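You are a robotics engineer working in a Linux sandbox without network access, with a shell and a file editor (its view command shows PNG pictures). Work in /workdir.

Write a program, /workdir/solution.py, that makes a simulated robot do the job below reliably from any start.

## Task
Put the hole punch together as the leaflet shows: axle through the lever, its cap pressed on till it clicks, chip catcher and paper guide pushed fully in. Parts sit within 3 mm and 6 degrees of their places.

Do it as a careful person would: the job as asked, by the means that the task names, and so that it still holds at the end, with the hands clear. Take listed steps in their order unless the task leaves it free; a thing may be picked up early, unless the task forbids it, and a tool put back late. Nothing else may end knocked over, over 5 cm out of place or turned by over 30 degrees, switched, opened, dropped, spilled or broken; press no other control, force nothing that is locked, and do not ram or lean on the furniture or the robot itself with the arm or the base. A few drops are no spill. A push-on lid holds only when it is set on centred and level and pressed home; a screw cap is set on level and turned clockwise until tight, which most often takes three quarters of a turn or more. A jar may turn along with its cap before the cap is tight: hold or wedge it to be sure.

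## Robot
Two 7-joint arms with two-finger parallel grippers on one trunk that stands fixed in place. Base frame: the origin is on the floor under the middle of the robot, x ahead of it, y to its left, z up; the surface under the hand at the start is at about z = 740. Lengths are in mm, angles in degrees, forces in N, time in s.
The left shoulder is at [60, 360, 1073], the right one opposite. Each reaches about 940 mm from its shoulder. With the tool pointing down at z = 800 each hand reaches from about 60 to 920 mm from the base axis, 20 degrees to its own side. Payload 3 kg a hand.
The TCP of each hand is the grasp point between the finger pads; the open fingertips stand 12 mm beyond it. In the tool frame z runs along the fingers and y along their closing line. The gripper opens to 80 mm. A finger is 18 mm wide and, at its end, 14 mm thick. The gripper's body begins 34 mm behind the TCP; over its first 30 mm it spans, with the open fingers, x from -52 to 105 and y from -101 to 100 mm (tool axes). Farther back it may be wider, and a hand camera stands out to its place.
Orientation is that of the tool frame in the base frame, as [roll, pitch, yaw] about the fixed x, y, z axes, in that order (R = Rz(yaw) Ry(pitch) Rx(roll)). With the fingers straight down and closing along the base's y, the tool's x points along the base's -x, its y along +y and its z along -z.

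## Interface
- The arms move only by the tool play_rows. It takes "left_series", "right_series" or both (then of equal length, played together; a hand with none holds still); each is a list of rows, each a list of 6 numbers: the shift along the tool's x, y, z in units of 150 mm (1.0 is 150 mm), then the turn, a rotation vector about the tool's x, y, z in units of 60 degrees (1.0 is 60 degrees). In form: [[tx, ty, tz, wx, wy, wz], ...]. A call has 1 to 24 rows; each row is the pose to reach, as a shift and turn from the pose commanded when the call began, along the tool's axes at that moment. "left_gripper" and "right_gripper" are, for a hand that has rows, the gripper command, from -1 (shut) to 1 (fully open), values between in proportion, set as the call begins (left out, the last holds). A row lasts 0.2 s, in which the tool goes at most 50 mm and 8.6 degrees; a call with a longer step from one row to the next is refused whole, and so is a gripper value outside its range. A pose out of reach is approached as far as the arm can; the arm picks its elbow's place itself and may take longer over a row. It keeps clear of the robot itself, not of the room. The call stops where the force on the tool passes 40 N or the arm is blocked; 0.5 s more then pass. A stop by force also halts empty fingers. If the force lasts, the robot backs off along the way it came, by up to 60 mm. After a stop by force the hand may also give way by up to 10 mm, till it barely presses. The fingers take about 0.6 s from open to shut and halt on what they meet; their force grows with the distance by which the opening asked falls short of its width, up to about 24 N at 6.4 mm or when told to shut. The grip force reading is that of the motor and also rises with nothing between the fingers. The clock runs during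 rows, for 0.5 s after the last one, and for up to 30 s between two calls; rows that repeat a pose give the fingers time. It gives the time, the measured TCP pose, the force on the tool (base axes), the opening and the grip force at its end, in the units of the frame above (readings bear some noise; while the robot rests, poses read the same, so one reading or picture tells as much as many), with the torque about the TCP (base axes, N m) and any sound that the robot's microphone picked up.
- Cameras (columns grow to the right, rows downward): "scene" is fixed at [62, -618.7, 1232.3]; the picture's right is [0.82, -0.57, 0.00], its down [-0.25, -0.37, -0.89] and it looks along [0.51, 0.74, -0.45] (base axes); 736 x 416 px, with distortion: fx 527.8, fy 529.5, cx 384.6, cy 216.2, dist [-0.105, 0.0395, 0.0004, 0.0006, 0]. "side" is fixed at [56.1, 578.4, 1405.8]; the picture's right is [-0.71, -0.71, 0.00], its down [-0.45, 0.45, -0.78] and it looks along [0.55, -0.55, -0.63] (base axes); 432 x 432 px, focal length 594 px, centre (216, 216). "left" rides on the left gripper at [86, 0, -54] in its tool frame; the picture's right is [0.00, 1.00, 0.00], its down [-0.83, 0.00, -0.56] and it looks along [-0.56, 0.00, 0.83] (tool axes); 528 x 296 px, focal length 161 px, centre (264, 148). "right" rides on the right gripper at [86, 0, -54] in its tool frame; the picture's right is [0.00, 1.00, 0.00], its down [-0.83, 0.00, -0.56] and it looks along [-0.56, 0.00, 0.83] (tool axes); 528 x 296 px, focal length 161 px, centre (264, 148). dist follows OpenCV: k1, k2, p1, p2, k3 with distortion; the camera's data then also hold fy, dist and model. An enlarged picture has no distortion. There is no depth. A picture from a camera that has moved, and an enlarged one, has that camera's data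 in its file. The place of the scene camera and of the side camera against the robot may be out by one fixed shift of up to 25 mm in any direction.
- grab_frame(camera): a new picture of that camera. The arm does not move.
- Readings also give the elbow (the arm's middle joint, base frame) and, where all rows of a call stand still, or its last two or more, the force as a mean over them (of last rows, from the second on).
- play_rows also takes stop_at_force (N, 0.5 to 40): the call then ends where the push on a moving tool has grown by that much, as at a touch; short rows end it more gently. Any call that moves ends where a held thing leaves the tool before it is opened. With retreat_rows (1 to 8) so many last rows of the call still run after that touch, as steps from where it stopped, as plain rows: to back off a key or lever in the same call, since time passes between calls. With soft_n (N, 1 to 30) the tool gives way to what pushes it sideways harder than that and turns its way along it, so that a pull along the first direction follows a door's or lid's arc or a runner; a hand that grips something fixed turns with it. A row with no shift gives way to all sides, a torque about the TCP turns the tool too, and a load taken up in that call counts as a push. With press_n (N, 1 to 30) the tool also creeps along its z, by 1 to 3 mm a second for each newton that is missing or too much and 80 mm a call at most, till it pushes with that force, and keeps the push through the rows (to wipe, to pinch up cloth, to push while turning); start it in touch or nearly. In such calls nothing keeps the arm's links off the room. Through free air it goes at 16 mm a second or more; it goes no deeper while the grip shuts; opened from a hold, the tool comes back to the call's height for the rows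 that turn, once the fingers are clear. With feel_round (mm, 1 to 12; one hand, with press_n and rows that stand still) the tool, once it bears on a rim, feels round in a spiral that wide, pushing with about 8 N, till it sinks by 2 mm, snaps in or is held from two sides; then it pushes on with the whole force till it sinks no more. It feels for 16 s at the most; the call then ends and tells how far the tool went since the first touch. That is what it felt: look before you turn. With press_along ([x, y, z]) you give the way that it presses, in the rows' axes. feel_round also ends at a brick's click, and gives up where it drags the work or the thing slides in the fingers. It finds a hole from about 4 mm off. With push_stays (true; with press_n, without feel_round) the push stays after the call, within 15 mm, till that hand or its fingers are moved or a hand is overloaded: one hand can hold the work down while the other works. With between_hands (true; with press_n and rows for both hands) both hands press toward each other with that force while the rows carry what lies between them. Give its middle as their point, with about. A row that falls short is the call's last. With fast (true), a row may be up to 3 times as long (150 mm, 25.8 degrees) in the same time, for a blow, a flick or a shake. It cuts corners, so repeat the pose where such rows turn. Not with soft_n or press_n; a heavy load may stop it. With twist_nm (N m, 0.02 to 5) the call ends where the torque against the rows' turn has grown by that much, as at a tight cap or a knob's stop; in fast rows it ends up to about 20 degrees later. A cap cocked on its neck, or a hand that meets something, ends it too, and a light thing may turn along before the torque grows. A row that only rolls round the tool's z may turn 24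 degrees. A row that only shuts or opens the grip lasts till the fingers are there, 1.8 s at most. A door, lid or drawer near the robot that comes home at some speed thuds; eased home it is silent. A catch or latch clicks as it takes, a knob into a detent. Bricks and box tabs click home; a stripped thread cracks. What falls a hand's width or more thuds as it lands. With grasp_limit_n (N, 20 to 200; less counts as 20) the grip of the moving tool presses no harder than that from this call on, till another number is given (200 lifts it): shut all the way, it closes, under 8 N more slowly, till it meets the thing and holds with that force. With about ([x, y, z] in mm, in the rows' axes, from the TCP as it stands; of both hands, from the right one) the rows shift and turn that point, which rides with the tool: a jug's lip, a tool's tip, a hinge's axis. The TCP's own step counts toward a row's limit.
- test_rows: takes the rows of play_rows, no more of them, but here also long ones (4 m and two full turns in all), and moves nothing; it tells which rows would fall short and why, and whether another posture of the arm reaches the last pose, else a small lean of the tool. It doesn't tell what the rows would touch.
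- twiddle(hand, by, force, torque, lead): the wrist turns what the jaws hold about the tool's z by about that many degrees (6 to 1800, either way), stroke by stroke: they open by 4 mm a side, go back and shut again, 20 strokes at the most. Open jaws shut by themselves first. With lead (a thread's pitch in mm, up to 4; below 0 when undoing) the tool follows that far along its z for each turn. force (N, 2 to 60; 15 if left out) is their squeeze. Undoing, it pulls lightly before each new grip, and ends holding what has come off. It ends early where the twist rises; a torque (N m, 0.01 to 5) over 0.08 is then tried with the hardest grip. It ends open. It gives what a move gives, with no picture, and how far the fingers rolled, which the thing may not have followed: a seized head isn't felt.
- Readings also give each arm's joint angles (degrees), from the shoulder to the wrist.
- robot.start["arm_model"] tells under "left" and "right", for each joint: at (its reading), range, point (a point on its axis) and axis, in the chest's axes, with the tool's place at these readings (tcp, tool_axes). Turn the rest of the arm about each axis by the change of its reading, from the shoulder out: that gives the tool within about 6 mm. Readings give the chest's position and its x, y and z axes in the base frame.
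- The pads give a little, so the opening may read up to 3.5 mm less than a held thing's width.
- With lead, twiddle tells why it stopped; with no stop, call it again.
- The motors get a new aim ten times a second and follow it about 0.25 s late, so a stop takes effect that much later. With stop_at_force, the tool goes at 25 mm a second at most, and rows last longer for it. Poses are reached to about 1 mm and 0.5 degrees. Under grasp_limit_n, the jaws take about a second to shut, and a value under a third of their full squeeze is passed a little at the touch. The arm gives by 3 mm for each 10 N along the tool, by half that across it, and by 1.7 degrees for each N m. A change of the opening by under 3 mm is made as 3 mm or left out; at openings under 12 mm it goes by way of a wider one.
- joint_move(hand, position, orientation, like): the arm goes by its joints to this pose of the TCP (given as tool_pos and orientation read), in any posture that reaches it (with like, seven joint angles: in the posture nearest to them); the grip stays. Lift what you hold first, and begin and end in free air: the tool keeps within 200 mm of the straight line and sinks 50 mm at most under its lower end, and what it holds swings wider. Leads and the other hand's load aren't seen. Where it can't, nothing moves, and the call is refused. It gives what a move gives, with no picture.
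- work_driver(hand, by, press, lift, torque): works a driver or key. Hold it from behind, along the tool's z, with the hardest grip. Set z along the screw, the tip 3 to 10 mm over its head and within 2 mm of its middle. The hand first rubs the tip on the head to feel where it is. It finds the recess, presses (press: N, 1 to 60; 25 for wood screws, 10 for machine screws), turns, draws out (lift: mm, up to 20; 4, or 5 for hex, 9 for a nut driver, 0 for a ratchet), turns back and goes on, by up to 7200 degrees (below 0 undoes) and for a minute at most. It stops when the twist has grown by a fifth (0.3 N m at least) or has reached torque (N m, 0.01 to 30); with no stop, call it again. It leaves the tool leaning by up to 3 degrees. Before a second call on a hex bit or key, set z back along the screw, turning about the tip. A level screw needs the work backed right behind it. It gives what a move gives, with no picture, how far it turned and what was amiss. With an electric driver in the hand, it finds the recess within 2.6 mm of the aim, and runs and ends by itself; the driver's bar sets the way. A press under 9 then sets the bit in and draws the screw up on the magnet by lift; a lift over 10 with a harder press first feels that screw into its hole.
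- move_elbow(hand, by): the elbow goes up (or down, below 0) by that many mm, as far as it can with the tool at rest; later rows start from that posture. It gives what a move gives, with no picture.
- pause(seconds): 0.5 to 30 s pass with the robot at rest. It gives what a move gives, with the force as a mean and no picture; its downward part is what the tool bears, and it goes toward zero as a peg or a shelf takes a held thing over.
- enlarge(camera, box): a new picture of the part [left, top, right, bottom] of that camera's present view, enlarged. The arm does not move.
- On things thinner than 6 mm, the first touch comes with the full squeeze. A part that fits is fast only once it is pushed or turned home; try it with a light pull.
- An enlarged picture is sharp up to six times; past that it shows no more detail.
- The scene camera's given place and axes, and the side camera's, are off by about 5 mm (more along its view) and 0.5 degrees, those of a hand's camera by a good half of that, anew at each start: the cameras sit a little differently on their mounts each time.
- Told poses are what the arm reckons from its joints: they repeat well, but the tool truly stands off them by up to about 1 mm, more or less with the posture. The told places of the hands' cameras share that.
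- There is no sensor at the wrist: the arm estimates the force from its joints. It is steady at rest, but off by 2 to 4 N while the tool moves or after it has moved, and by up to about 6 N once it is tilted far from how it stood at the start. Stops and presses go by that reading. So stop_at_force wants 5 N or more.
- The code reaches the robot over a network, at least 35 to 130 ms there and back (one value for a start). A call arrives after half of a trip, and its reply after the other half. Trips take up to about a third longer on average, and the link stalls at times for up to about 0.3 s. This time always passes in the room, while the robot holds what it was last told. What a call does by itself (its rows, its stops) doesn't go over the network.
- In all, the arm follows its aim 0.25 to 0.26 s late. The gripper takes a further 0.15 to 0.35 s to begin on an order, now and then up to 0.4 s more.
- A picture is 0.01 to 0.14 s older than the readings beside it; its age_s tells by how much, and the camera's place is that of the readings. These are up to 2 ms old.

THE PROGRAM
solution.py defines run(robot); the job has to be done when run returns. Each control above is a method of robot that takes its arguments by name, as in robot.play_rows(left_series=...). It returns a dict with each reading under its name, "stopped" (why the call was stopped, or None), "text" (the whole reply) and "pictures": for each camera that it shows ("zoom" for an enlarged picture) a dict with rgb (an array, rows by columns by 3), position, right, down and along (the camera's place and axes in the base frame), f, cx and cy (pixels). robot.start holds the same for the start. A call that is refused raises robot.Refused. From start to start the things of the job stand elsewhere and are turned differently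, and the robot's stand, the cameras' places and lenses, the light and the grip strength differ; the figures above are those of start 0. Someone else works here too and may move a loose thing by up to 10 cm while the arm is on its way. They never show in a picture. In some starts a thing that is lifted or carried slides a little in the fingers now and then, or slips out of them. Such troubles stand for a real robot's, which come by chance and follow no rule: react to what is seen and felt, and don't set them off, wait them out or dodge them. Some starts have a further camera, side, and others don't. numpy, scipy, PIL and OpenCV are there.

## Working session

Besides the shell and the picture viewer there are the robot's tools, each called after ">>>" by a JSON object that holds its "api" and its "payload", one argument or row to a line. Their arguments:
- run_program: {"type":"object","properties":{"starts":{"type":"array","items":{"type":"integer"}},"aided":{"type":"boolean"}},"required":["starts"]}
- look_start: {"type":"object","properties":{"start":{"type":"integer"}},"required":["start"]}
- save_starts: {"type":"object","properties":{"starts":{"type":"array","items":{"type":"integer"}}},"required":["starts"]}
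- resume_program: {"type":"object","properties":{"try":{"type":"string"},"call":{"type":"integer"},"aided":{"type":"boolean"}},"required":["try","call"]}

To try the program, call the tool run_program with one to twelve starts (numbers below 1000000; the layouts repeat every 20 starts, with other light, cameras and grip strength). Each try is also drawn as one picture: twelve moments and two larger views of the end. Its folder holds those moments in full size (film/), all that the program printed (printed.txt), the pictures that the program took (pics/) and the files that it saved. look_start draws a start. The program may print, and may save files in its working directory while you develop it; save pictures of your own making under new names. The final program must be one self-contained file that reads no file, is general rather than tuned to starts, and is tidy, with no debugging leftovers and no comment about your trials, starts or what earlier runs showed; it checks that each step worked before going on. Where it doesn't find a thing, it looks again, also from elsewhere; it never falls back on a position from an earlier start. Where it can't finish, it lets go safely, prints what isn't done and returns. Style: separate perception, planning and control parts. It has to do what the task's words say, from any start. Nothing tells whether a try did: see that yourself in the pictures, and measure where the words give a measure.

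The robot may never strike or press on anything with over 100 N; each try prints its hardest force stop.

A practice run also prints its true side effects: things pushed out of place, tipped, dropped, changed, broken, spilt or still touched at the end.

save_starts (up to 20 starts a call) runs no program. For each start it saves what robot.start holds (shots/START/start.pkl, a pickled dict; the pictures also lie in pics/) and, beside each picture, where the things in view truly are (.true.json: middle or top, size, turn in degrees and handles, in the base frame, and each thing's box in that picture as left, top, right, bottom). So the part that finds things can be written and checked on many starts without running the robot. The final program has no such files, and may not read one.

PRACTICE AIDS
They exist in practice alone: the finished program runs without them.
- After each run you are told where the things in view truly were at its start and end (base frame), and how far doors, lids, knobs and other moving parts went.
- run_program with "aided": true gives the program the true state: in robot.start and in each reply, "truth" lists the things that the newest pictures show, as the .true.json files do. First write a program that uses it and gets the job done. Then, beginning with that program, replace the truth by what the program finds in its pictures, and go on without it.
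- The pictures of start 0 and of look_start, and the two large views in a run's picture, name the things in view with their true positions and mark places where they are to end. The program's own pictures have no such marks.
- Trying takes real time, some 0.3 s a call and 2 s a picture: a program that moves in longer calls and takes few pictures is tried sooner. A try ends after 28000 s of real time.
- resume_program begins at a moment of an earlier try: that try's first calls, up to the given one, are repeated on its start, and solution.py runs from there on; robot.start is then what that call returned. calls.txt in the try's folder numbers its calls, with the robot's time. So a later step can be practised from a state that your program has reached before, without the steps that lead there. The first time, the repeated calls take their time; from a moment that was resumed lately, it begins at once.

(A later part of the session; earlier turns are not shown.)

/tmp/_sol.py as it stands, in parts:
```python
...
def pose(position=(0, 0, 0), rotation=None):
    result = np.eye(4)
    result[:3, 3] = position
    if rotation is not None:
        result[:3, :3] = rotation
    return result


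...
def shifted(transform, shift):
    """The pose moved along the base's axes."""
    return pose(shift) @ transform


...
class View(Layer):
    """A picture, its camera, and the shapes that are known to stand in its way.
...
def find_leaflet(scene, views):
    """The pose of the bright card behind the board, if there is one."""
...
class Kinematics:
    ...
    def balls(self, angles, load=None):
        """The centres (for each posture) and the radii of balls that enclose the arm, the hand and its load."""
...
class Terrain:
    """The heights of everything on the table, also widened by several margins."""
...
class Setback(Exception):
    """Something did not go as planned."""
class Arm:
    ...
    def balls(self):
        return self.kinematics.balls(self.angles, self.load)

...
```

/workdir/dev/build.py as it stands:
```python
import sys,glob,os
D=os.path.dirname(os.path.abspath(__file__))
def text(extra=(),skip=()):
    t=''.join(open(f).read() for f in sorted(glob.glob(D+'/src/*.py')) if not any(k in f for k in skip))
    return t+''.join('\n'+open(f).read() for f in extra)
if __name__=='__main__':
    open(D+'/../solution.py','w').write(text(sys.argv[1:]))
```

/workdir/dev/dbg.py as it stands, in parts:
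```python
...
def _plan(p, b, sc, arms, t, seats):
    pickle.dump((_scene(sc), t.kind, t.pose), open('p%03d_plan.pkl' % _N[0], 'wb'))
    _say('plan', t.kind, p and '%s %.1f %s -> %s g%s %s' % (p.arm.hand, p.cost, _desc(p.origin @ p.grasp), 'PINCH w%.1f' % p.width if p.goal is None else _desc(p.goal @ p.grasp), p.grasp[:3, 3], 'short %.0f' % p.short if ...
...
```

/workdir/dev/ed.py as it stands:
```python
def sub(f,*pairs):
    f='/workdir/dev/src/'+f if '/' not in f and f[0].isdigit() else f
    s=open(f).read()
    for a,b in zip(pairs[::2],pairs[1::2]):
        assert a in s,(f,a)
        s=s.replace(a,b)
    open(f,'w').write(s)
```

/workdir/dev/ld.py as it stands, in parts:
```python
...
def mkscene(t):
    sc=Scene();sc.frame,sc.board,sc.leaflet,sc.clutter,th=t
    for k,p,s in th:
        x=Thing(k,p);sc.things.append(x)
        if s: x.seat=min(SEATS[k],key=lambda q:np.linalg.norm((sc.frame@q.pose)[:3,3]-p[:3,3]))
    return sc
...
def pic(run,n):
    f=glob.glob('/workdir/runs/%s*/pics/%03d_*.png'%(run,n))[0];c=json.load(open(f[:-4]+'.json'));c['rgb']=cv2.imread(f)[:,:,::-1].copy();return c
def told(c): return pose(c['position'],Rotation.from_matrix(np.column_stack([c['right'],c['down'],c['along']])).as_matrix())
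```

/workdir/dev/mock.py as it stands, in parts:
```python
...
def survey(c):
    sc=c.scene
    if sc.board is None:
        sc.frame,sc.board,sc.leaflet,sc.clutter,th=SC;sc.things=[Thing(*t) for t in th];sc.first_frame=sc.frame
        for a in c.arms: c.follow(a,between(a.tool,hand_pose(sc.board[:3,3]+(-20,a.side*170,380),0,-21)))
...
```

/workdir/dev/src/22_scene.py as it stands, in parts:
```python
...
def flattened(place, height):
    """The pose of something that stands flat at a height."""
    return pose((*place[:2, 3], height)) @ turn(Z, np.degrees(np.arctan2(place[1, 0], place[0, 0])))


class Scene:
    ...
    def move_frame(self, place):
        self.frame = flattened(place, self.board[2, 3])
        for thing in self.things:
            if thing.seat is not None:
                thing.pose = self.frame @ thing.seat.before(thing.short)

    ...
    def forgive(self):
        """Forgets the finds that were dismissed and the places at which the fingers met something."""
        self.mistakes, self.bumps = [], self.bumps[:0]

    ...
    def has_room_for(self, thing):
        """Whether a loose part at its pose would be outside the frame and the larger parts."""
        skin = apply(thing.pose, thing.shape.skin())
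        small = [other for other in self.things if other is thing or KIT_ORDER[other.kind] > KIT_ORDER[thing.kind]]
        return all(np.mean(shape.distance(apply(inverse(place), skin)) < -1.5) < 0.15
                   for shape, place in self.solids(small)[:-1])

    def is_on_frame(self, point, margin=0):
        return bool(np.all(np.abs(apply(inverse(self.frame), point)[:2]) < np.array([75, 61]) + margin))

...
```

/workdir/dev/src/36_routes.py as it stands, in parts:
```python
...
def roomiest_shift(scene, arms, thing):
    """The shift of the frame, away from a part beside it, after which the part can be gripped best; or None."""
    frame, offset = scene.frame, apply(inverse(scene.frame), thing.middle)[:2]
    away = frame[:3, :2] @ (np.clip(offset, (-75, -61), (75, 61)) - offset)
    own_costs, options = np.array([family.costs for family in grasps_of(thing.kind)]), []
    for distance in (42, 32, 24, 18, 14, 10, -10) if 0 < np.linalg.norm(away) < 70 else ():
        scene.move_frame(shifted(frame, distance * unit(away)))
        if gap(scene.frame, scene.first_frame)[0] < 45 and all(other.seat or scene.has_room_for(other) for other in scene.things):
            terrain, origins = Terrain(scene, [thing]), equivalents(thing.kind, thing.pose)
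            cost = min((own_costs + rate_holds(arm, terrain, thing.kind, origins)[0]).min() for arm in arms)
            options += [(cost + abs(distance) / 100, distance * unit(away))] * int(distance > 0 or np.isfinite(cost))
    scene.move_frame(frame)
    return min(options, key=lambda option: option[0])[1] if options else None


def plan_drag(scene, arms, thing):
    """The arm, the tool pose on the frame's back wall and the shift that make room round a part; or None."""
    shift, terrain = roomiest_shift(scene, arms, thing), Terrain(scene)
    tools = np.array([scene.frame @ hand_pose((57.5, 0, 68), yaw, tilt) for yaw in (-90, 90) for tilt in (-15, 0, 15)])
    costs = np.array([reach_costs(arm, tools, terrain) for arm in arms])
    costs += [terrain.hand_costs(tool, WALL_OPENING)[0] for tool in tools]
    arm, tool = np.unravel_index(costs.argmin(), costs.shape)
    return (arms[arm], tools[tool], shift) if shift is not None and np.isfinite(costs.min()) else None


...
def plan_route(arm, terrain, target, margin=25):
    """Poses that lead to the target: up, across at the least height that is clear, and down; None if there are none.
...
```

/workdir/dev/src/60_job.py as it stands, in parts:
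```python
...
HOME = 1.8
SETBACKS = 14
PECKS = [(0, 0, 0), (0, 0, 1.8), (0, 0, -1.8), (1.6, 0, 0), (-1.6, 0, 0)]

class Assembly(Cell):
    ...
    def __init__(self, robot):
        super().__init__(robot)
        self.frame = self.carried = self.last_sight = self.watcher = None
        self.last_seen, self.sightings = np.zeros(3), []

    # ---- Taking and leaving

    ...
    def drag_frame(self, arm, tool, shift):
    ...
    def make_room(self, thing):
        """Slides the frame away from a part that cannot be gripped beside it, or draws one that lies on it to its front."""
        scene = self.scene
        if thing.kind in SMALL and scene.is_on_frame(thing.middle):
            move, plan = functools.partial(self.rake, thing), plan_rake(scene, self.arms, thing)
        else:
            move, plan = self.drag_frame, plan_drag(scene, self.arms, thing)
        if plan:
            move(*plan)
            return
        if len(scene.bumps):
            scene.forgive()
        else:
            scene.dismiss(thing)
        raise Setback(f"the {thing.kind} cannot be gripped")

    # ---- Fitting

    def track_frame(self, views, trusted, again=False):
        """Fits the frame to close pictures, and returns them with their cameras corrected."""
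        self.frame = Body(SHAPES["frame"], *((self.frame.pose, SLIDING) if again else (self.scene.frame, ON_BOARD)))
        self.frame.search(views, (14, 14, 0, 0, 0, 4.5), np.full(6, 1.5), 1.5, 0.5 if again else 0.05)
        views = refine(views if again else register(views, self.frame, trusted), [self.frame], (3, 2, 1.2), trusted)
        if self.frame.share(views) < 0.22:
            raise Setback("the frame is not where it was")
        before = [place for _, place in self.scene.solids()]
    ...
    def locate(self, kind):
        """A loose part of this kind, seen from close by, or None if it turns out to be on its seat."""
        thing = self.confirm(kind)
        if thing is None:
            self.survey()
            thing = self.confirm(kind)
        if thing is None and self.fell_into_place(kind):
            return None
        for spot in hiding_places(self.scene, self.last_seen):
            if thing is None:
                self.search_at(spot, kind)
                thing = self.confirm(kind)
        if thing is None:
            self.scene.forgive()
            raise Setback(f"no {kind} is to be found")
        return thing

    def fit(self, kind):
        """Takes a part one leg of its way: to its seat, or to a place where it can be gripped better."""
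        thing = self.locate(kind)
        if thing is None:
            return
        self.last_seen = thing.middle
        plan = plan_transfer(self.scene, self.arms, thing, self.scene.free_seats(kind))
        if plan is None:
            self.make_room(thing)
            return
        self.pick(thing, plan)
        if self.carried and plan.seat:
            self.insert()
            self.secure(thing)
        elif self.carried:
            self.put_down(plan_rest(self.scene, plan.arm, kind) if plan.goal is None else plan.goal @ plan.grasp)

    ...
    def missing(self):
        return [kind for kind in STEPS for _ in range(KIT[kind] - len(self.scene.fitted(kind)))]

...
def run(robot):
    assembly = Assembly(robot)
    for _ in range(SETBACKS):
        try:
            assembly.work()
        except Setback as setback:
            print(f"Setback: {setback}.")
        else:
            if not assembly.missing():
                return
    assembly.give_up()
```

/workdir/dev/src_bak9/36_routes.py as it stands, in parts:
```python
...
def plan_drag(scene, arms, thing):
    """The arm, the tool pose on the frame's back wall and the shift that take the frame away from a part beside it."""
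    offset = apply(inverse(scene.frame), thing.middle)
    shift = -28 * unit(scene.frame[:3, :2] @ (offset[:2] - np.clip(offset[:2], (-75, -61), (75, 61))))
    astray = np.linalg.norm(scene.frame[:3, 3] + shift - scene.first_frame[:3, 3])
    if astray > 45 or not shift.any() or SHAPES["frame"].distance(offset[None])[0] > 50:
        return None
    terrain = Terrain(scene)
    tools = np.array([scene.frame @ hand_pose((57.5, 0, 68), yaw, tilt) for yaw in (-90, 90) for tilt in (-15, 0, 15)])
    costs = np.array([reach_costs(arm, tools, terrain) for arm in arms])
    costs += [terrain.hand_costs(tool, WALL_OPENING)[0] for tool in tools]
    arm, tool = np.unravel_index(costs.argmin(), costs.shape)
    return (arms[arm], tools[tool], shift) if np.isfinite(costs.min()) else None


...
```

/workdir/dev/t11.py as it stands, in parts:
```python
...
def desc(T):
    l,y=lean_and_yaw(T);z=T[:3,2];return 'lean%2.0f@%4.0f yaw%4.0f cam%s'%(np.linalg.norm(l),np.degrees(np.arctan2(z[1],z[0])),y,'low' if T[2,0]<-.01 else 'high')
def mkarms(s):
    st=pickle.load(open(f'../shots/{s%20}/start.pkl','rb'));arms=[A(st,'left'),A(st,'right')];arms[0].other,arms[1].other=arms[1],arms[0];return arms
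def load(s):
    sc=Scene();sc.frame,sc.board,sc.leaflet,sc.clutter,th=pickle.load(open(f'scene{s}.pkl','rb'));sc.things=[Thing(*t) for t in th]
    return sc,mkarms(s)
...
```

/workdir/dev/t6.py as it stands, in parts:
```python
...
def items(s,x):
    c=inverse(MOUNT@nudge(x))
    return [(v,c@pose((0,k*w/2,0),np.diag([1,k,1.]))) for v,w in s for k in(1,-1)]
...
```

```bash
cd /workdir/dev; export OMP_NUM_THREADS=1 OPENBLAS_NUM_THREADS=1; cp -r src src_finalA
python3 - <<'E'
from ed import sub
sub('22_scene.py','''    def is_on_frame(self, point, margin=0):''','''    def is_frame_clear(self):
        return all(thing.seat or self.has_room_for(thing) for thing in self.things)

    def is_on_frame(self, point, margin=0):''')
sub('36_routes.py',"< 45 and all(other.seat or scene.has_room_for(other) for other in scene.things):","< 45 and scene.is_frame_clear():",
'''def plan_drag(scene, arms, thing):
    """The arm, the tool pose on the frame's back wall and the shift that make room round a part; or None."""
    shift, terrain = roomiest_shift(scene, arms, thing), Terrain(scene)
''','''def homeward_shift(scene):
    """The shift that takes the frame back to where it first stood; None if it is about there or a part is in the way."""
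    frame, shift = scene.frame, (scene.first_frame - scene.frame)[:3, 3]
    scene.move_frame(shifted(frame, shift))
    clear = scene.is_frame_clear()
    scene.move_frame(frame)
    return shift if clear and np.linalg.norm(shift) > 7 else None


def plan_drag(scene, arms, shift):
    """The arm, the tool pose on the frame's back wall and the shift with which to slide the frame; or None."""
    if shift is None:
        return None
    terrain = Terrain(scene)
''',"(arms[arm], tools[tool], shift) if shift is not None and np.isfinite(costs.min()) else None","(arms[arm], tools[tool], shift) if np.isfinite(costs.min()) else None")
sub('60_job.py',"SETBACKS = 14\n","SETBACKS, SEARCHES = 14, 2\n",
"        self.last_seen, self.sightings = np.zeros(3), []\n","        self.last_seen, self.sightings = np.zeros(3), []\n        self.restored, self.vain_searches = False, 0\n",
"plan_drag(scene, self.arms, thing)","plan_drag(scene, self.arms, roomiest_shift(scene, self.arms, thing))",
'''    # ---- Fitting
''','''    def restore_frame(self):
        """Slides the frame back to its place before the lever covers its back wall, since the hands need the room round it."""
        self.restored = True
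        plan = plan_drag(self.scene, self.arms, homeward_shift(self.scene))
        if plan:
            self.drag_frame(*plan)

    # ---- Fitting
''',
'''            self.scene.forgive()
            raise Setback(f"no {kind} is to be found")''','''            self.scene.forgive()
            self.vain_searches += 1
            raise Setback(f"no {kind} is to be found")''',
'''        thing = self.locate(kind)
        if thing is None:
            return
''','''        if kind == "lever" and not self.restored:
            self.restore_frame()
        thing = self.locate(kind)
        if thing is None:
            return
''',
'''            if not assembly.missing():
                return
''','''            if not assembly.missing():
                return
        if assembly.vain_searches >= SEARCHES:
            break
''')
E
grep -n 'SETBACKS\|plan_drag' dbg.py mock.py
cat > t81.py <<'E'
from t11 import *
import glob
vs=[View(c,told(c)) for c in (pic('040_start221',29),pic('040_start221',30))]
for run,n in (('032_start161',161),('035_start198',198),('026_start158',158)):
    arms=mkarms(n)
    for f in sorted(glob.glob('/workdir/runs/%s/p*_plan.pkl'%run)):
        s,k,p=pickle.load(open(f,'rb'))
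        if k=='lever': break
    sc=mkscene(s)
    sc.first_frame=flattened(pose((680,35 if n==161 else -15,0)),sc.frame[2,3])
    if n==161: sc.leaflet=find_leaflet(sc,vs)
    f0=sc.frame
    for d in ([(0,0,0),(20,0,0),(42,2,0),(0,40,0),(0,-40,0),(-30,0,0)] if n==161 else [(0,0,0)]):
        sc.move_frame(shifted(f0,d))
        pl=plan_drag(sc,arms,homeward_shift(sc))
        print(n,d,sc.frame[:3,3],pl and (pl[0].hand,desc(pl[1]),pl[1][:3,3],pl[2],plan_route(pl[0],Terrain(sc),shifted(pl[1],40*Z)) is not None) if not (pl and setattr(pl[0],'balls',0)) and not [setattr(a,'balls',lambda a=a:a.kinematics.balls(a.angles)) for a in arms][0] else 0,flush=True)
E
python3 t81.py & 
sed 's/sc.first_frame=sc.frame/sc.first_frame=shifted(sc.frame,(-14,5,0))/' mock.py > mock2.py; python3 mock2.py 25 2>&1 | grep -n -i 'lever\|Trace\|Error\|Setback\|not done\|fed' | cut -c1-170; grep -c "stop_at_force': 14" trace.txt; wait
```

```text
dbg.py:98:SETBACKS = 9
161 (0, 0, 0) [679.7   35.91 747.67] None
161 (20, 0, 0) [699.7   35.91 747.67] ('left', 'lean 0@ -90 yaw -90 camhigh', array([757.2 ,  35.75, 815.67]), array([-19.7 ,  -0.91,   0.  ]), True)
161 (42, 2, 0) [721.7   37.91 747.67] ('left', 'lean 0@ -90 yaw -90 camhigh', array([779.2 ,  37.75, 815.67]), array([-41.7 ,  -2.91,   0.  ]), True)
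161 (0, 40, 0) [679.7   75.91 747.67] ('left', 'lean 0@ -90 yaw -90 camhigh', array([737.2 ,  75.75, 815.67]), array([  0.3 , -40.91,   0.  ]), True)
161 (0, -40, 0) [679.7   -4.09 747.67] ('right', 'lean 0@  90 yaw  90 camhigh', array([737.2 ,  -4.25, 815.67]), array([ 0.3 , 39.09,  0.  ]), True)
161 (-30, 0, 0) [649.7   35.91 747.67] ('left', 'lean 0@ -90 yaw -90 camhigh', array([707.2 ,  35.75, 815.67]), array([30.3 , -0.91,  0.  ]), True)
198 (0, 0, 0) [670.58 -15.75 748.15] ('right', 'lean 0@  90 yaw  90 camhigh', array([728.08, -15.88, 816.15]), array([9.42, 0.75, 0.  ]), True)
158 (0, 0, 0) [671.72 -15.94 748.05] ('right', 'lean 0@  90 yaw  90 camhigh', array([729.22, -15.9 , 816.05]), array([8.28, 0.94, 0.  ]), True)
6:[175|35] plan lever left 0.8 [657 261 762] lean5@-140 yaw35 -> [607  40 840] lean15@-180 yaw0 g[65.71  0.   13.53] short 0
9:[261|43]   fed True [ 57.  -44.6  79.1]
12:[299|49]   fed True [57.  68.  78.6]
17:[362|61]   fed True [ 15.  -44.2   4.4]
22:[429|72]   fed True [-43.4  44.6   4.4]
grep: trace.txt: No such file or directory
```

```bash
cd /workdir/dev; export OMP_NUM_THREADS=1 OPENBLAS_NUM_THREADS=1; grep -n chdir mock.py; T=$(ls -t /tmp/*/trace.txt /tmp/trace.txt 2>/dev/null | head -1); grep -B3 -A3 "stop_at_force': 14" $T | cut -c1-170; python3 build.py; cd ..; diff dev/final_A.py solution.py; awk 'length($0)>130' solution.py; python3 -B -c "import solution"; cp solution.py dev/final_B.py
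```

```text
6:src=build.text(['dbg.py']);os.chdir(D);open(D+'/sol.py','w').write(src);exec(compile(src,D+'/sol.py','exec'))
[162|30]   face left [650  73 933] lean2@160 yaw-20 q[ 22  28   5 100  -2  54   7] d[ 3 -1  1] gap 366
[163|30] examine pin short 0.0 share 0.50 [0. 0. 0. 0. 0. 0.]
[167|30]   shut left 0 0.0
[168|30]   call left {'stop_at_force': 14} stopped: None [] [673.2   40.41 815.75] F [0. 0. 0.] Fo [0. 0. 0.] w 0
[171|31]   face left [718 242 920] lean13@160 yaw160 q[   5   38    7   84   -7   71 -186] d[0 0 0] gap 545
[174|31]   face left [650 279 931] lean2@120 yaw-60 q[  7  18   1 115  -3  47 -50] d[ 1 -1  0] gap 558
[175|31] inspect lever True [659.06 262.94 758.77] axis [-0.8  -0.57 -0.18] share 0.50
969a970,972
>     def is_frame_clear(self):
>         return all(thing.seat or self.has_room_for(thing) for thing in self.things)
> 
1907c1910
<         if gap(scene.frame, scene.first_frame)[0] < 45 and all(other.seat or scene.has_room_for(other) for other in scene.things):
---
>         if gap(scene.frame, scene.first_frame)[0] < 45 and scene.is_frame_clear():
1915,1917c1918,1931
< def plan_drag(scene, arms, thing):
<     """The arm, the tool pose on the frame's back wall and the shift that make room round a part; or None."""
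<     shift, terrain = roomiest_shift(scene, arms, thing), Terrain(scene)
---
> def homeward_shift(scene):
>     """The shift that takes the frame back to where it first stood; None if it is about there or a part is in the way."""
>     frame, shift = scene.frame, (scene.first_frame - scene.frame)[:3, 3]
>     scene.move_frame(shifted(frame, shift))
>     clear = scene.is_frame_clear()
>     scene.move_frame(frame)
>     return shift if clear and np.linalg.norm(shift) > 7 else None
> 
> 
> def plan_drag(scene, arms, shift):
>     """The arm, the tool pose on the frame's back wall and the shift with which to slide the frame; or None."""
>     if shift is None:
>         return None
>     terrain = Terrain(scene)
1922c1936
<     return (arms[arm], tools[tool], shift) if shift is not None and np.isfinite(costs.min()) else None
---
>     return (arms[arm], tools[tool], shift) if np.isfinite(costs.min()) else None
2347c2361
< SETBACKS = 14
---
> SETBACKS, SEARCHES = 14, 2
2357a2372
>         self.restored, self.vain_searches = False, 0
2447c2462
<             move, plan = self.drag_frame, plan_drag(scene, self.arms, thing)
---
>             move, plan = self.drag_frame, plan_drag(scene, self.arms, roomiest_shift(scene, self.arms, thing))
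2456a2472,2478
>     def restore_frame(self):
>         """Slides the frame back to its place before the lever covers its back wall, since the hands need the room round it."""
>         self.restored = True
>         plan = plan_drag(self.scene, self.arms, homeward_shift(self.scene))
>         if plan:
>             self.drag_frame(*plan)
> 
2689a2712
>             self.vain_searches += 1
2694a2718,2719
>         if kind == "lever" and not self.restored:
>             self.restore_frame()
2771a2797,2798
>         if assembly.vain_searches >= SEARCHES:
>             break
```

>>> {"api": "run_program", "payload": {
  "starts": [230,232,233,234,235,236,237,238,239,241]
}}

```text
start 230: the program ran to its end; ended at 1275 s after 709 calls; force stops 0; side effects: none; picture: runs/041_start230/film.png
truly, at the start (base frame, mm): return spring middle [721.0, 71.0, 758.0], turned 11.0 degrees; punch pin middle [771.0, -297.0, 754.0], turned -100.0 degrees; return spring middle [646.0, 142.0, 758.0], turned -81.0 degrees; punch pin middle [684.0, -144.0, 754.0], turned 57.0 degrees; punch lever middle [760.0, 187.0, 771.0], turned -180.0 degrees; lever axle middle [804.0, -191.0, 766.0], turned -180.0 degrees; chip catcher middle [447.0, -43.0, 753.0], turned -89.0 degrees; paper guide middle [607.0, 229.0, 762.0], turned 144.0 degrees; axle cap middle [679.0, -269.0, 761.0], turned 146.0 degrees; teal t-shirt middle [662.0, 427.0, 784.0], its own corners (two of the hem, then the upper outer ends) [[670.0, 333.0, 743.0], [644.0, 437.0, 742.0], [791.0, 347.0, 752.0], [603.0, 358.0, 741.0]], the middle of its top edge [694.0, 537.0, 744.0], 12% lying open; punch kit board middle [700.0, -15.0, 754.0], turned -90.0 degrees
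truly, at the end (base frame, mm): return spring middle [748.0, 29.0, 803.0], turned 84.0 degrees; punch pin middle [749.0, 29.0, 798.0], turned 44.0 degrees; return spring middle [750.0, -51.0, 803.0], turned -96.0 degrees; punch pin middle [750.0, -51.0, 798.0], turned 84.0 degrees; punch lever middle [728.0, -11.0, 837.0], turned -89.0 degrees; lever axle middle [790.0, -13.0, 826.0], turned -179.0 degrees; chip catcher middle [749.0, -23.0, 765.0], turned -89.0 degrees; paper guide middle [690.0, 30.0, 766.0], turned -89.0 degrees; axle cap middle [789.0, 60.0, 826.0], turned -179.0 degrees; teal t-shirt middle [662.0, 427.0, 784.0], its own corners (two of the hem, then the upper outer ends) [[670.0, 333.0, 743.0], [644.0, 437.0, 742.0], [791.0, 347.0, 752.0], [603.0, 358.0, 741.0]], the middle of its top edge [694.0, 537.0, 744.0], 12% lying open

start 232: the program ran to its end; ended at 1201 s after 636 calls; force stops 0; side effects: none; picture: runs/041_start232/film.png
truly, at the start (base frame, mm): return spring middle [454.0, -61.0, 747.0], turned 86.0 degrees; punch pin middle [454.0, -101.0, 751.0], turned 88.0 degrees; return spring middle [472.0, -13.0, 758.0], turned 89.0 degrees; punch pin middle [460.0, -359.0, 746.0], turned 24.0 degrees; punch lever middle [632.0, 104.0, 771.0], turned 68.0 degrees; lever axle middle [704.0, -241.0, 766.0], turned -180.0 degrees; chip catcher middle [380.0, -196.0, 753.0], turned -89.0 degrees; paper guide middle [446.0, 124.0, 759.0], turned -58.0 degrees; axle cap middle [579.0, -319.0, 761.0], turned 146.0 degrees; punch kit board middle [600.0, -65.0, 754.0], turned -90.0 degrees; punch frame middle [630.0, -65.0, 795.0], turned -90.0 degrees
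truly, at the end (base frame, mm): return spring middle [648.0, -104.0, 803.0], turned -4.0 degrees; punch pin middle [648.0, -104.0, 798.0], turned 132.0 degrees; return spring middle [647.0, -24.0, 803.0], turned -58.0 degrees; punch pin middle [647.0, -24.0, 798.0], turned 55.0 degrees; punch lever middle [626.0, -64.0, 837.0], turned -90.0 degrees; lever axle middle [689.0, -66.0, 826.0], turned -179.0 degrees; chip catcher middle [648.0, -75.0, 765.0], turned -89.0 degrees; paper guide middle [589.0, -22.0, 766.0], turned -89.0 degrees; axle cap middle [688.0, 8.0, 826.0], turned -179.0 degrees; teal t-shirt middle [562.0, 377.0, 784.0], its own corners (two of the hem, then the upper outer ends) [[570.0, 283.0, 743.0], [544.0, 387.0, 742.0], [691.0, 297.0, 752.0], [503.0, 308.0, 741.0]], the middle of its top edge [594.0, 487.0, 744.0], 12% lying open

start 233: the program ran to its end; ended at 1203 s after 608 calls; force stops 0; side effects: none; picture: runs/041_start233/film.png
truly, at the start (base frame, mm): return spring middle [551.0, 56.0, 747.0], turned -92.0 degrees; punch pin middle [569.0, 109.0, 751.0], turned -93.0 degrees; return spring middle [600.0, 94.0, 758.0], turned -118.0 degrees; punch pin middle [643.0, -149.0, 754.0], turned -57.0 degrees; punch lever middle [774.0, 225.0, 761.0], turned -28.0 degrees; lever axle middle [804.0, -142.0, 766.0], turned -180.0 degrees; chip catcher middle [536.0, -207.0, 758.0], turned -161.0 degrees; paper guide middle [560.0, 254.0, 760.0], turned -108.0 degrees; axle cap middle [679.0, -219.0, 761.0], turned 146.0 degrees; teal t-shirt middle [662.0, 477.0, 784.0], its own corners (two of the hem, then the upper outer ends) [[670.0, 383.0, 743.0], [644.0, 487.0, 742.0], [791.0, 396.0, 752.0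], [603.0, 408.0, 741.0]], the middle of its top edge [694.0, 587.0, 744.0], 12% lying open; punch frame middle [730.0, 35.0, 795.0], turned -90.0 degrees; punch kit board middle [700.0, 35.0, 754.0], turned -90.0 degrees
truly, at the end (base frame, mm): return spring middle [748.0, 76.0, 803.0], turned 6.0 degrees; punch pin middle [748.0, 76.0, 798.0], turned 55.0 degrees; return spring middle [750.0, -4.0, 803.0], turned -41.0 degrees; punch pin middle [750.0, -4.0, 798.0], turned 118.0 degrees; punch lever middle [727.0, 36.0, 837.0], turned -89.0 degrees; lever axle middle [790.0, 34.0, 826.0], turned -179.0 degrees; chip catcher middle [749.0, 24.0, 765.0], turned -89.0 degrees; paper guide middle [690.0, 76.0, 766.0], turned -88.0 degrees; axle cap middle [788.0, 108.0, 826.0], turned -179.0 degrees; teal t-shirt middle [662.0, 477.0, 784.0], its own corners (two of the hem, then the upper outer ends) [[670.0, 383.0, 743.0], [644.0, 487.0, 742.0], [791.0, 396.0, 752.0], [603.0, 408.0, 741.0]], the middle of its top edge [694.0, 587.0, 744.0], 12% lying open

start 234: the program ran to its end; ended at 1224 s after 636 calls; force stops 0; side effects: none; picture: runs/041_start234/film.png
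truly, at the start (base frame, mm): return spring middle [547.0, 285.0, 758.0], turned -74.0 degrees; punch pin middle [500.0, 115.0, 772.0], turned -90.0 degrees; return spring middle [515.0, 206.0, 758.0], turned 39.0 degrees; punch pin middle [585.0, -87.0, 754.0], turned -80.0 degrees; punch lever middle [660.0, 337.0, 771.0], turned -180.0 degrees; lever axle middle [704.0, -41.0, 766.0], turned -180.0 degrees; chip catcher middle [564.0, -225.0, 753.0], turned 81.0 degrees; paper guide middle [486.0, 413.0, 762.0], turned -172.0 degrees; axle cap middle [579.0, -119.0, 761.0], turned 146.0 degrees; teal t-shirt middle [562.0, 577.0, 784.0], its own corners (two of the hem, then the upper outer ends) [[570.0, 483.0, 743.0], [544.0, 587.0, 742.0], [691.0, 497.0, 752.0], [503.0, 508.0, 741.0]], the middle of its top edge [594.0, 687.0, 744.0], 12% lying open; punch frame middle [630.0, 135.0, 795.0], turned -90.0 degrees; punch kit board middle [600.0, 135.0, 754.0], turned -90.0 degrees
truly, at the end (base frame, mm): return spring middle [649.0, 95.0, 803.0], turned -128.0 degrees; punch pin middle [650.0, 95.0, 798.0], turned -160.0 degrees; return spring middle [647.0, 174.0, 803.0], turned 68.0 degrees; punch pin middle [647.0, 175.0, 798.0], turned 79.0 degrees; punch lever middle [626.0, 133.0, 837.0], turned -88.0 degrees; lever axle middle [690.0, 133.0, 826.0], turned -178.0 degrees; chip catcher middle [649.0, 123.0, 765.0], turned -88.0 degrees; paper guide middle [588.0, 175.0, 766.0], turned -88.0 degrees; axle cap middle [688.0, 207.0, 826.0], turned -178.0 degrees; teal t-shirt middle [562.0, 577.0, 784.0], its own corners (two of the hem, then the upper outer ends) [[570.0, 483.0, 743.0], [544.0, 587.0, 742.0], [691.0, 497.0, 752.0], [503.0, 508.0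, 741.0]], the middle of its top edge [594.0, 687.0, 744.0], 12% lying open

start 235: the program ran to its end; ended at 1183 s after 607 calls; force stops 0; side effects: none; picture: runs/041_start235/film.png
truly, at the start (base frame, mm): return spring middle [608.0, 272.0, 758.0], turned -78.0 degrees; punch pin middle [648.0, 219.0, 756.0], turned -158.0 degrees; return spring middle [541.0, 245.0, 758.0], turned 83.0 degrees; punch pin middle [617.0, -209.0, 746.0], turned 175.0 degrees; punch lever middle [643.0, 380.0, 760.0], turned 92.0 degrees; lever axle middle [704.0, -42.0, 766.0], turned -180.0 degrees; chip catcher middle [430.0, 3.0, 758.0], turned -31.0 degrees; paper guide middle [453.0, 337.0, 760.0], turned 58.0 degrees; axle cap middle [579.0, -119.0, 761.0], turned 146.0 degrees; teal t-shirt middle [562.0, 577.0, 784.0], its own corners (two of the hem, then the upper outer ends) [[570.0, 483.0, 743.0], [544.0, 587.0, 742.0], [691.0, 496.0, 752.0], [503.0, 508.0, 741.0]], the middle of its top edge [594.0, 687.0, 744.0], 12% lying open; punch frame middle [630.0, 135.0, 795.0], turned -90.0 degrees; punch kit board middle [600.0, 135.0, 754.0], turned -90.0 degrees
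truly, at the end (base frame, mm): return spring middle [647.0, 175.0, 803.0], turned 116.0 degrees; punch pin middle [647.0, 176.0, 798.0], turned 84.0 degrees; return spring middle [648.0, 96.0, 803.0], turned 67.0 degrees; punch pin middle [648.0, 96.0, 798.0], turned 116.0 degrees; punch lever middle [626.0, 135.0, 837.0], turned -89.0 degrees; lever axle middle [689.0, 134.0, 826.0], turned -179.0 degrees; chip catcher middle [648.0, 124.0, 765.0], turned -89.0 degrees; paper guide middle [588.0, 177.0, 766.0], turned -89.0 degrees; axle cap middle [688.0, 208.0, 826.0], turned -179.0 degrees; teal t-shirt middle [562.0, 577.0, 784.0], its own corners (two of the hem, then the upper outer ends) [[570.0, 483.0, 743.0], [544.0, 587.0, 742.0], [691.0, 496.0, 752.0], [503.0, 508.0, 741.0]], the middle of its top edge [594.0, 687.0, 744.0], 12% lying open

start 236: the program ran to its end; ended at 1125 s after 596 calls; force stops 0; side effects: none; picture: runs/041_start236/film.png
truly, at the start (base frame, mm): return spring middle [577.0, 119.0, 758.0], turned 161.0 degrees; punch pin middle [567.0, 159.0, 754.0], turned 93.0 degrees; return spring middle [615.0, 165.0, 758.0], turned -81.0 degrees; punch pin middle [661.0, -150.0, 754.0], turned 128.0 degrees; punch lever middle [718.0, 218.0, 771.0], turned -21.0 degrees; lever axle middle [754.0, -142.0, 766.0], turned -180.0 degrees; chip catcher middle [533.0, -277.0, 758.0], turned 146.0 degrees; paper guide middle [533.0, 298.0, 762.0], turned 103.0 degrees; axle cap middle [629.0, -219.0, 761.0], turned 146.0 degrees; teal t-shirt middle [612.0, 477.0, 784.0], its own corners (two of the hem, then the upper outer ends) [[620.0, 383.0, 743.0], [594.0, 487.0, 742.0], [741.0, 396.0, 752.0],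 [553.0, 408.0, 741.0]], the middle of its top edge [644.0, 587.0, 744.0], 12% lying open; punch kit board middle [650.0, 35.0, 754.0], turned -90.0 degrees; punch frame middle [680.0, 35.0, 795.0], turned -90.0 degrees
truly, at the end (base frame, mm): return spring middle [699.0, -4.0, 803.0], turned -59.0 degrees; punch pin middle [698.0, -4.0, 798.0], turned 116.0 degrees; return spring middle [697.0, 76.0, 803.0], turned -113.0 degrees; punch pin middle [697.0, 76.0, 798.0], turned 67.0 degrees; punch lever middle [676.0, 36.0, 837.0], turned -89.0 degrees; lever axle middle [739.0, 34.0, 826.0], turned -179.0 degrees; chip catcher middle [698.0, 24.0, 765.0], turned -89.0 degrees; paper guide middle [639.0, 77.0, 766.0], turned -89.0 degrees; axle cap middle [738.0, 108.0, 826.0], turned -179.0 degrees; teal t-shirt middle [612.0, 477.0, 784.0], its own corners (two of the hem, then the upper outer ends) [[620.0, 383.0, 743.0], [594.0, 487.0, 742.0], [741.0, 396.0, 752.0], [553.0, 408.0, 741.0]], the middle of its top edge [644.0, 587.0, 744.0], 12% lying open

start 237: the program ran to its end; ended at 1626 s after 761 calls; force stops 0; side effects: none; picture: runs/041_start237/film.png
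truly, at the start (base frame, mm): return spring middle [527.0, 93.0, 758.0], turned 101.0 degrees; punch pin middle [480.0, 104.0, 754.0], turned 40.0 degrees; return spring middle [500.0, 63.0, 758.0], turned -90.0 degrees; punch pin middle [515.0, -207.0, 754.0], turned 53.0 degrees; punch lever middle [665.0, 208.0, 771.0], turned 29.0 degrees; lever axle middle [704.0, -141.0, 766.0], turned -180.0 degrees; chip catcher middle [540.0, -88.0, 761.0], turned -165.0 degrees; paper guide middle [470.0, 235.0, 762.0], turned -43.0 degrees; axle cap middle [579.0, -219.0, 761.0], turned 146.0 degrees; teal t-shirt middle [562.0, 477.0, 784.0], its own corners (two of the hem, then the upper outer ends) [[570.0, 383.0, 743.0], [544.0, 487.0, 742.0], [691.0, 397.0, 752.0], [503.0, 408.0, 741.0]], the middle of its top edge [594.0, 587.0, 744.0], 12% lying open; punch frame middle [630.0, 35.0, 795.0], turned -90.0 degrees; punch kit board middle [600.0, 35.0, 754.0], turned -90.0 degrees; hole punch leaflet middle [910.0, 97.0, 873.0], turned -88.0 degrees
truly, at the end (base frame, mm): return spring middle [647.0, -3.0, 803.0], turned -34.0 degrees; punch pin middle [648.0, -4.0, 798.0], turned 51.0 degrees; return spring middle [648.0, 76.0, 803.0], turned 0.0 degrees; punch pin middle [648.0, 76.0, 798.0], turned 63.0 degrees; punch lever middle [625.0, 37.0, 837.0], turned -90.0 degrees; lever axle middle [689.0, 32.0, 826.0], turned 180.0 degrees; chip catcher middle [648.0, 25.0, 765.0], turned -90.0 degrees; paper guide middle [589.0, 79.0, 766.0], turned -90.0 degrees; axle cap middle [689.0, 106.0, 826.0], turned 180.0 degrees; teal t-shirt middle [562.0, 477.0, 784.0], its own corners (two of the hem, then the upper outer ends) [[570.0, 383.0, 743.0], [544.0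, 487.0, 742.0], [691.0, 397.0, 752.0], [503.0, 408.0, 741.0]], the middle of its top edge [594.0, 587.0, 744.0], 12% lying open
Setback: a move was stopped: stopped in row 8 (right hand): the held thing left the tool; the commanded pose is now the measured one.
Setback: the fingers do not get down to the pin.

start 238: the program ran to its end; ended at 1482 s after 716 calls; force stops 0; side effects: none; picture: runs/041_start238/film.png
truly, at the start (base frame, mm): return spring middle [601.0, 115.0, 758.0], turned -173.0 degrees; punch pin middle [694.0, 76.0, 754.0], turned 171.0 degrees; return spring middle [776.0, -3.0, 758.0], turned 75.0 degrees; punch pin middle [496.0, -185.0, 746.0], turned -61.0 degrees; punch lever middle [685.0, 235.0, 760.0], turned -93.0 degrees; lever axle middle [754.0, -191.0, 766.0], turned -180.0 degrees; chip catcher middle [419.0, -68.0, 753.0], turned -71.0 degrees; paper guide middle [504.0, 271.0, 762.0], turned -171.0 degrees; axle cap middle [629.0, -269.0, 761.0], turned 146.0 degrees; punch frame middle [680.0, -15.0, 795.0], turned -90.0 degrees; punch kit board middle [650.0, -15.0, 754.0], turned -90.0 degrees; teal t-shirt middle [612.0, 427.0, 784.0], its own corners (two of the hem, then the upper outer ends) [[620.0, 333.0, 743.0], [594.0, 437.0, 742.0], [741.0, 347.0, 752.0], [553.0, 358.0, 741.0]], the middle of its top edge [644.0, 537.0, 744.0], 12% lying open
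truly, at the end (base frame, mm): return spring middle [701.0, 23.0, 803.0], turned 25.0 degrees; punch pin middle [701.0, 22.0, 798.0], turned 119.0 degrees; return spring middle [702.0, -57.0, 803.0], turned 75.0 degrees; punch pin middle [702.0, -57.0, 798.0], turned 110.0 degrees; punch lever middle [679.0, -17.0, 837.0], turned -90.0 degrees; lever axle middle [742.0, -19.0, 826.0], turned -180.0 degrees; chip catcher middle [701.0, -29.0, 765.0], turned -90.0 degrees; paper guide middle [642.0, 25.0, 766.0], turned -90.0 degrees; axle cap middle [742.0, 54.0, 826.0], turned -180.0 degrees; teal t-shirt middle [612.0, 427.0, 784.0], its own corners (two of the hem, then the upper outer ends) [[620.0, 333.0, 743.0], [594.0, 437.0, 742.0], [741.0, 347.0, 752.0], [553.0, 358.0, 741.0]], the middle of its top edge [644.0, 537.0, 744.0], 12% lying open

start 239: the program ran to its end; ended at 1321 s after 698 calls; force stops 1, the hardest at 40 N; side effects: none; picture: runs/041_start239/film.png
truly, at the start (base frame, mm): return spring middle [668.0, 183.0, 758.0], turned 9.0 degrees; punch pin middle [759.0, -223.0, 754.0], turned 20.0 degrees; return spring middle [559.0, 72.0, 750.0], turned 170.0 degrees; punch pin middle [718.0, -114.0, 754.0], turned 111.0 degrees; punch lever middle [760.0, 237.0, 771.0], turned -180.0 degrees; lever axle middle [804.0, -141.0, 766.0], turned -180.0 degrees; chip catcher middle [536.0, -272.0, 753.0], turned 148.0 degrees; paper guide middle [592.0, 251.0, 762.0], turned 162.0 degrees; axle cap middle [679.0, -219.0, 761.0], turned 146.0 degrees; teal t-shirt middle [662.0, 477.0, 784.0], its own corners (two of the hem, then the upper outer ends) [[670.0, 383.0, 743.0], [644.0, 487.0, 742.0], [791.0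, 397.0, 752.0], [603.0, 408.0, 741.0]], the middle of its top edge [694.0, 587.0, 744.0], 12% lying open; punch frame middle [730.0, 35.0, 795.0], turned -90.0 degrees; punch kit board middle [700.0, 35.0, 754.0], turned -90.0 degrees
truly, at the end (base frame, mm): return spring middle [747.0, 76.0, 803.0], turned -172.0 degrees; punch pin middle [749.0, -3.0, 798.0], turned 64.0 degrees; return spring middle [749.0, -3.0, 803.0], turned -26.0 degrees; punch pin middle [746.0, 77.0, 798.0], turned 68.0 degrees; punch lever middle [726.0, 36.0, 837.0], turned -88.0 degrees; lever axle middle [789.0, 35.0, 826.0], turned -178.0 degrees; chip catcher middle [748.0, 25.0, 765.0], turned -88.0 degrees; paper guide middle [688.0, 77.0, 766.0], turned -88.0 degrees; axle cap middle [787.0, 109.0, 826.0], turned -179.0 degrees; teal t-shirt middle [662.0, 477.0, 784.0], its own corners (two of the hem, then the upper outer ends) [[670.0, 383.0, 743.0], [644.0, 487.0, 742.0], [791.0, 397.0, 752.0], [603.0, 408.0, 741.0]], the middle of its top edge [694.0, 587.0, 744.0], 12% lying open
Setback: the spring is no longer there.
Setback: a move was stopped: stopped in row 8 (left hand): the force on the tool passed its limit at 40 N (the readings are from after the stop); the commanded pose is now the measured one.

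start 241: the program ran to its end; ended at 1301 s after 664 calls; force stops 0; side effects: none; picture: runs/041_start241/film.png
truly, at the start (base frame, mm): return spring middle [583.0, 86.0, 758.0], turned 28.0 degrees; punch pin middle [737.0, 137.0, 754.0], turned -91.0 degrees; return spring middle [539.0, 73.0, 758.0], turned 50.0 degrees; punch pin middle [701.0, -182.0, 754.0], turned 180.0 degrees; punch lever middle [710.0, 237.0, 771.0], turned -180.0 degrees; lever axle middle [754.0, -141.0, 766.0], turned -180.0 degrees; chip catcher middle [612.0, -163.0, 761.0], turned -7.0 degrees; paper guide middle [540.0, 327.0, 762.0], turned -152.0 degrees; axle cap middle [629.0, -219.0, 761.0], turned 146.0 degrees; teal t-shirt middle [612.0, 477.0, 784.0], its own corners (two of the hem, then the upper outer ends) [[620.0, 383.0, 743.0], [594.0, 487.0, 742.0], [741.0, 397.0, 752.0], [553.0, 408.0, 741.0]], the middle of its top edge [644.0, 587.0, 744.0], 12% lying open; punch frame middle [680.0, 35.0, 795.0], turned -90.0 degrees; punch kit board middle [650.0, 35.0, 754.0], turned -90.0 degrees
truly, at the end (base frame, mm): return spring middle [697.0, 77.0, 803.0], turned -133.0 degrees; punch pin middle [699.0, -3.0, 798.0], turned 115.0 degrees; return spring middle [699.0, -3.0, 803.0], turned -93.0 degrees; punch pin middle [698.0, 76.0, 798.0], turned 55.0 degrees; punch lever middle [676.0, 37.0, 837.0], turned -89.0 degrees; lever axle middle [739.0, 35.0, 826.0], turned -179.0 degrees; chip catcher middle [698.0, 25.0, 765.0], turned -89.0 degrees; paper guide middle [639.0, 79.0, 766.0], turned -89.0 degrees; axle cap middle [738.0, 109.0, 826.0], turned -179.0 degrees; teal t-shirt middle [612.0, 477.0, 784.0], its own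 corners (two of the hem, then the upper outer ends) [[620.0, 383.0, 743.0], [594.0, 487.0, 742.0], [741.0, 397.0, 752.0], [553.0, 408.0, 741.0]], the middle of its top edge [644.0, 587.0, 744.0], 12% lying open
```

```bash
cd /workdir; cmp solution.py dev/final_B.py && cmp solution.py runs/041_start230/solution.py && echo same
python3 - <<'E'
import numpy as np
# order: spring R, spring L, pin R, pin L, lever, axle, catcher, guide, cap
ref=np.array([(15,-40,803),(15,40,803),(15,-40,798),(15,40,798),(-7,0,837),(57,-2,826),(15,-12,765),(-43.4,42,766),(57,71.5,826)],float)
E={230:[(750,-51),(748,29),(750,-51),(749,29),(728,-11),(790,-13),(749,-23),(690,30),(789,60)],
232:[(648,-104),(647,-24),(648,-104),(647,-24),(626,-64),(689,-66),(648,-75),(589,-22),(688,8)],
233:[(750,-4),(748,76),(750,-4),(748,76),(727,36),(790,34),(749,24),(690,76),(788,108)],
234:[(649,95),(647,174),(650,95),(647,175),(626,133),(690,133),(649,123),(588,175),(688,207)],
235:[(648,96),(647,175),(648,96),(647,176),(626,135),(689,134),(648,124),(588,177),(688,208)],
236:[(699,-4),(697,76),(698,-4),(697,76),(676,36),(739,34),(698,24),(639,77),(738,108)],
237:[(647,-3),(648,76),(648,-4),(648,76),(625,37),(689,32),(648,25),(589,79),(689,106)],
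238:[(702,-57),(701,23),(702,-57),(701,22),(679,-17),(742,-19),(701,-29),(642,25),(742,54)],
239:[(749,-3),(747,76),(749,-3),(746,77),(726,36),(789,35),(748,25),(688,77),(787,109)],
241:[(699,-3),(697,77),(699,-3),(698,76),(676,37),(739,35),(698,25),(639,79),(738,109)]}
r=ref[:,0]+1j*ref[:,1]
for s,p in E.items():
    p=np.array(p)@(1,1j);a=np.sum((p-p.mean())*np.conj(r-r.mean()));a/=abs(a);o=p.mean()-a*r.mean()
    print(s,'frame %.0f %.0f yaw %.1f'%(o.real,o.imag,np.degrees(np.angle(a))),'worst offset %.1f mm'%np.abs(p-o-a*r).max())
E
cat runs/041_start239/printed.txt; grep -n -i 'stop\|force' runs/041_start239/calls.txt | head; ls runs/041_start239/film
```

```text
same
230 frame 734 -11 yaw 0.9 worst offset 1.3 mm
232 frame 632 -64 yaw 0.6 worst offset 0.9 mm
233 frame 734 35 yaw 1.4 worst offset 1.2 mm
234 frame 633 134 yaw 1.7 worst offset 0.9 mm
235 frame 632 135 yaw 0.9 worst offset 0.7 mm
236 frame 683 36 yaw 0.9 worst offset 0.9 mm
237 frame 632 36 yaw -0.7 worst offset 1.6 mm
238 frame 686 -17 yaw 0.4 worst offset 1.0 mm
239 frame 733 36 yaw 1.7 worst offset 1.0 mm
241 frame 683 37 yaw 0.8 worst offset 1.2 mm
Setback: the spring is no longer there.
Setback: a move was stopped: stopped in row 8 (left hand): the force on the tool passed its limit at 40 N (the readings are from after the stop); the commanded pose is now the measured one.
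00_0s.png
01_61s.png
02_94s.png
03_171s.png
04_255s.png
05_319s.png
06_450s.png
07_557s.png
08_765s.png
09_1052s.png
10_1168s.png
11_1321s.png
```

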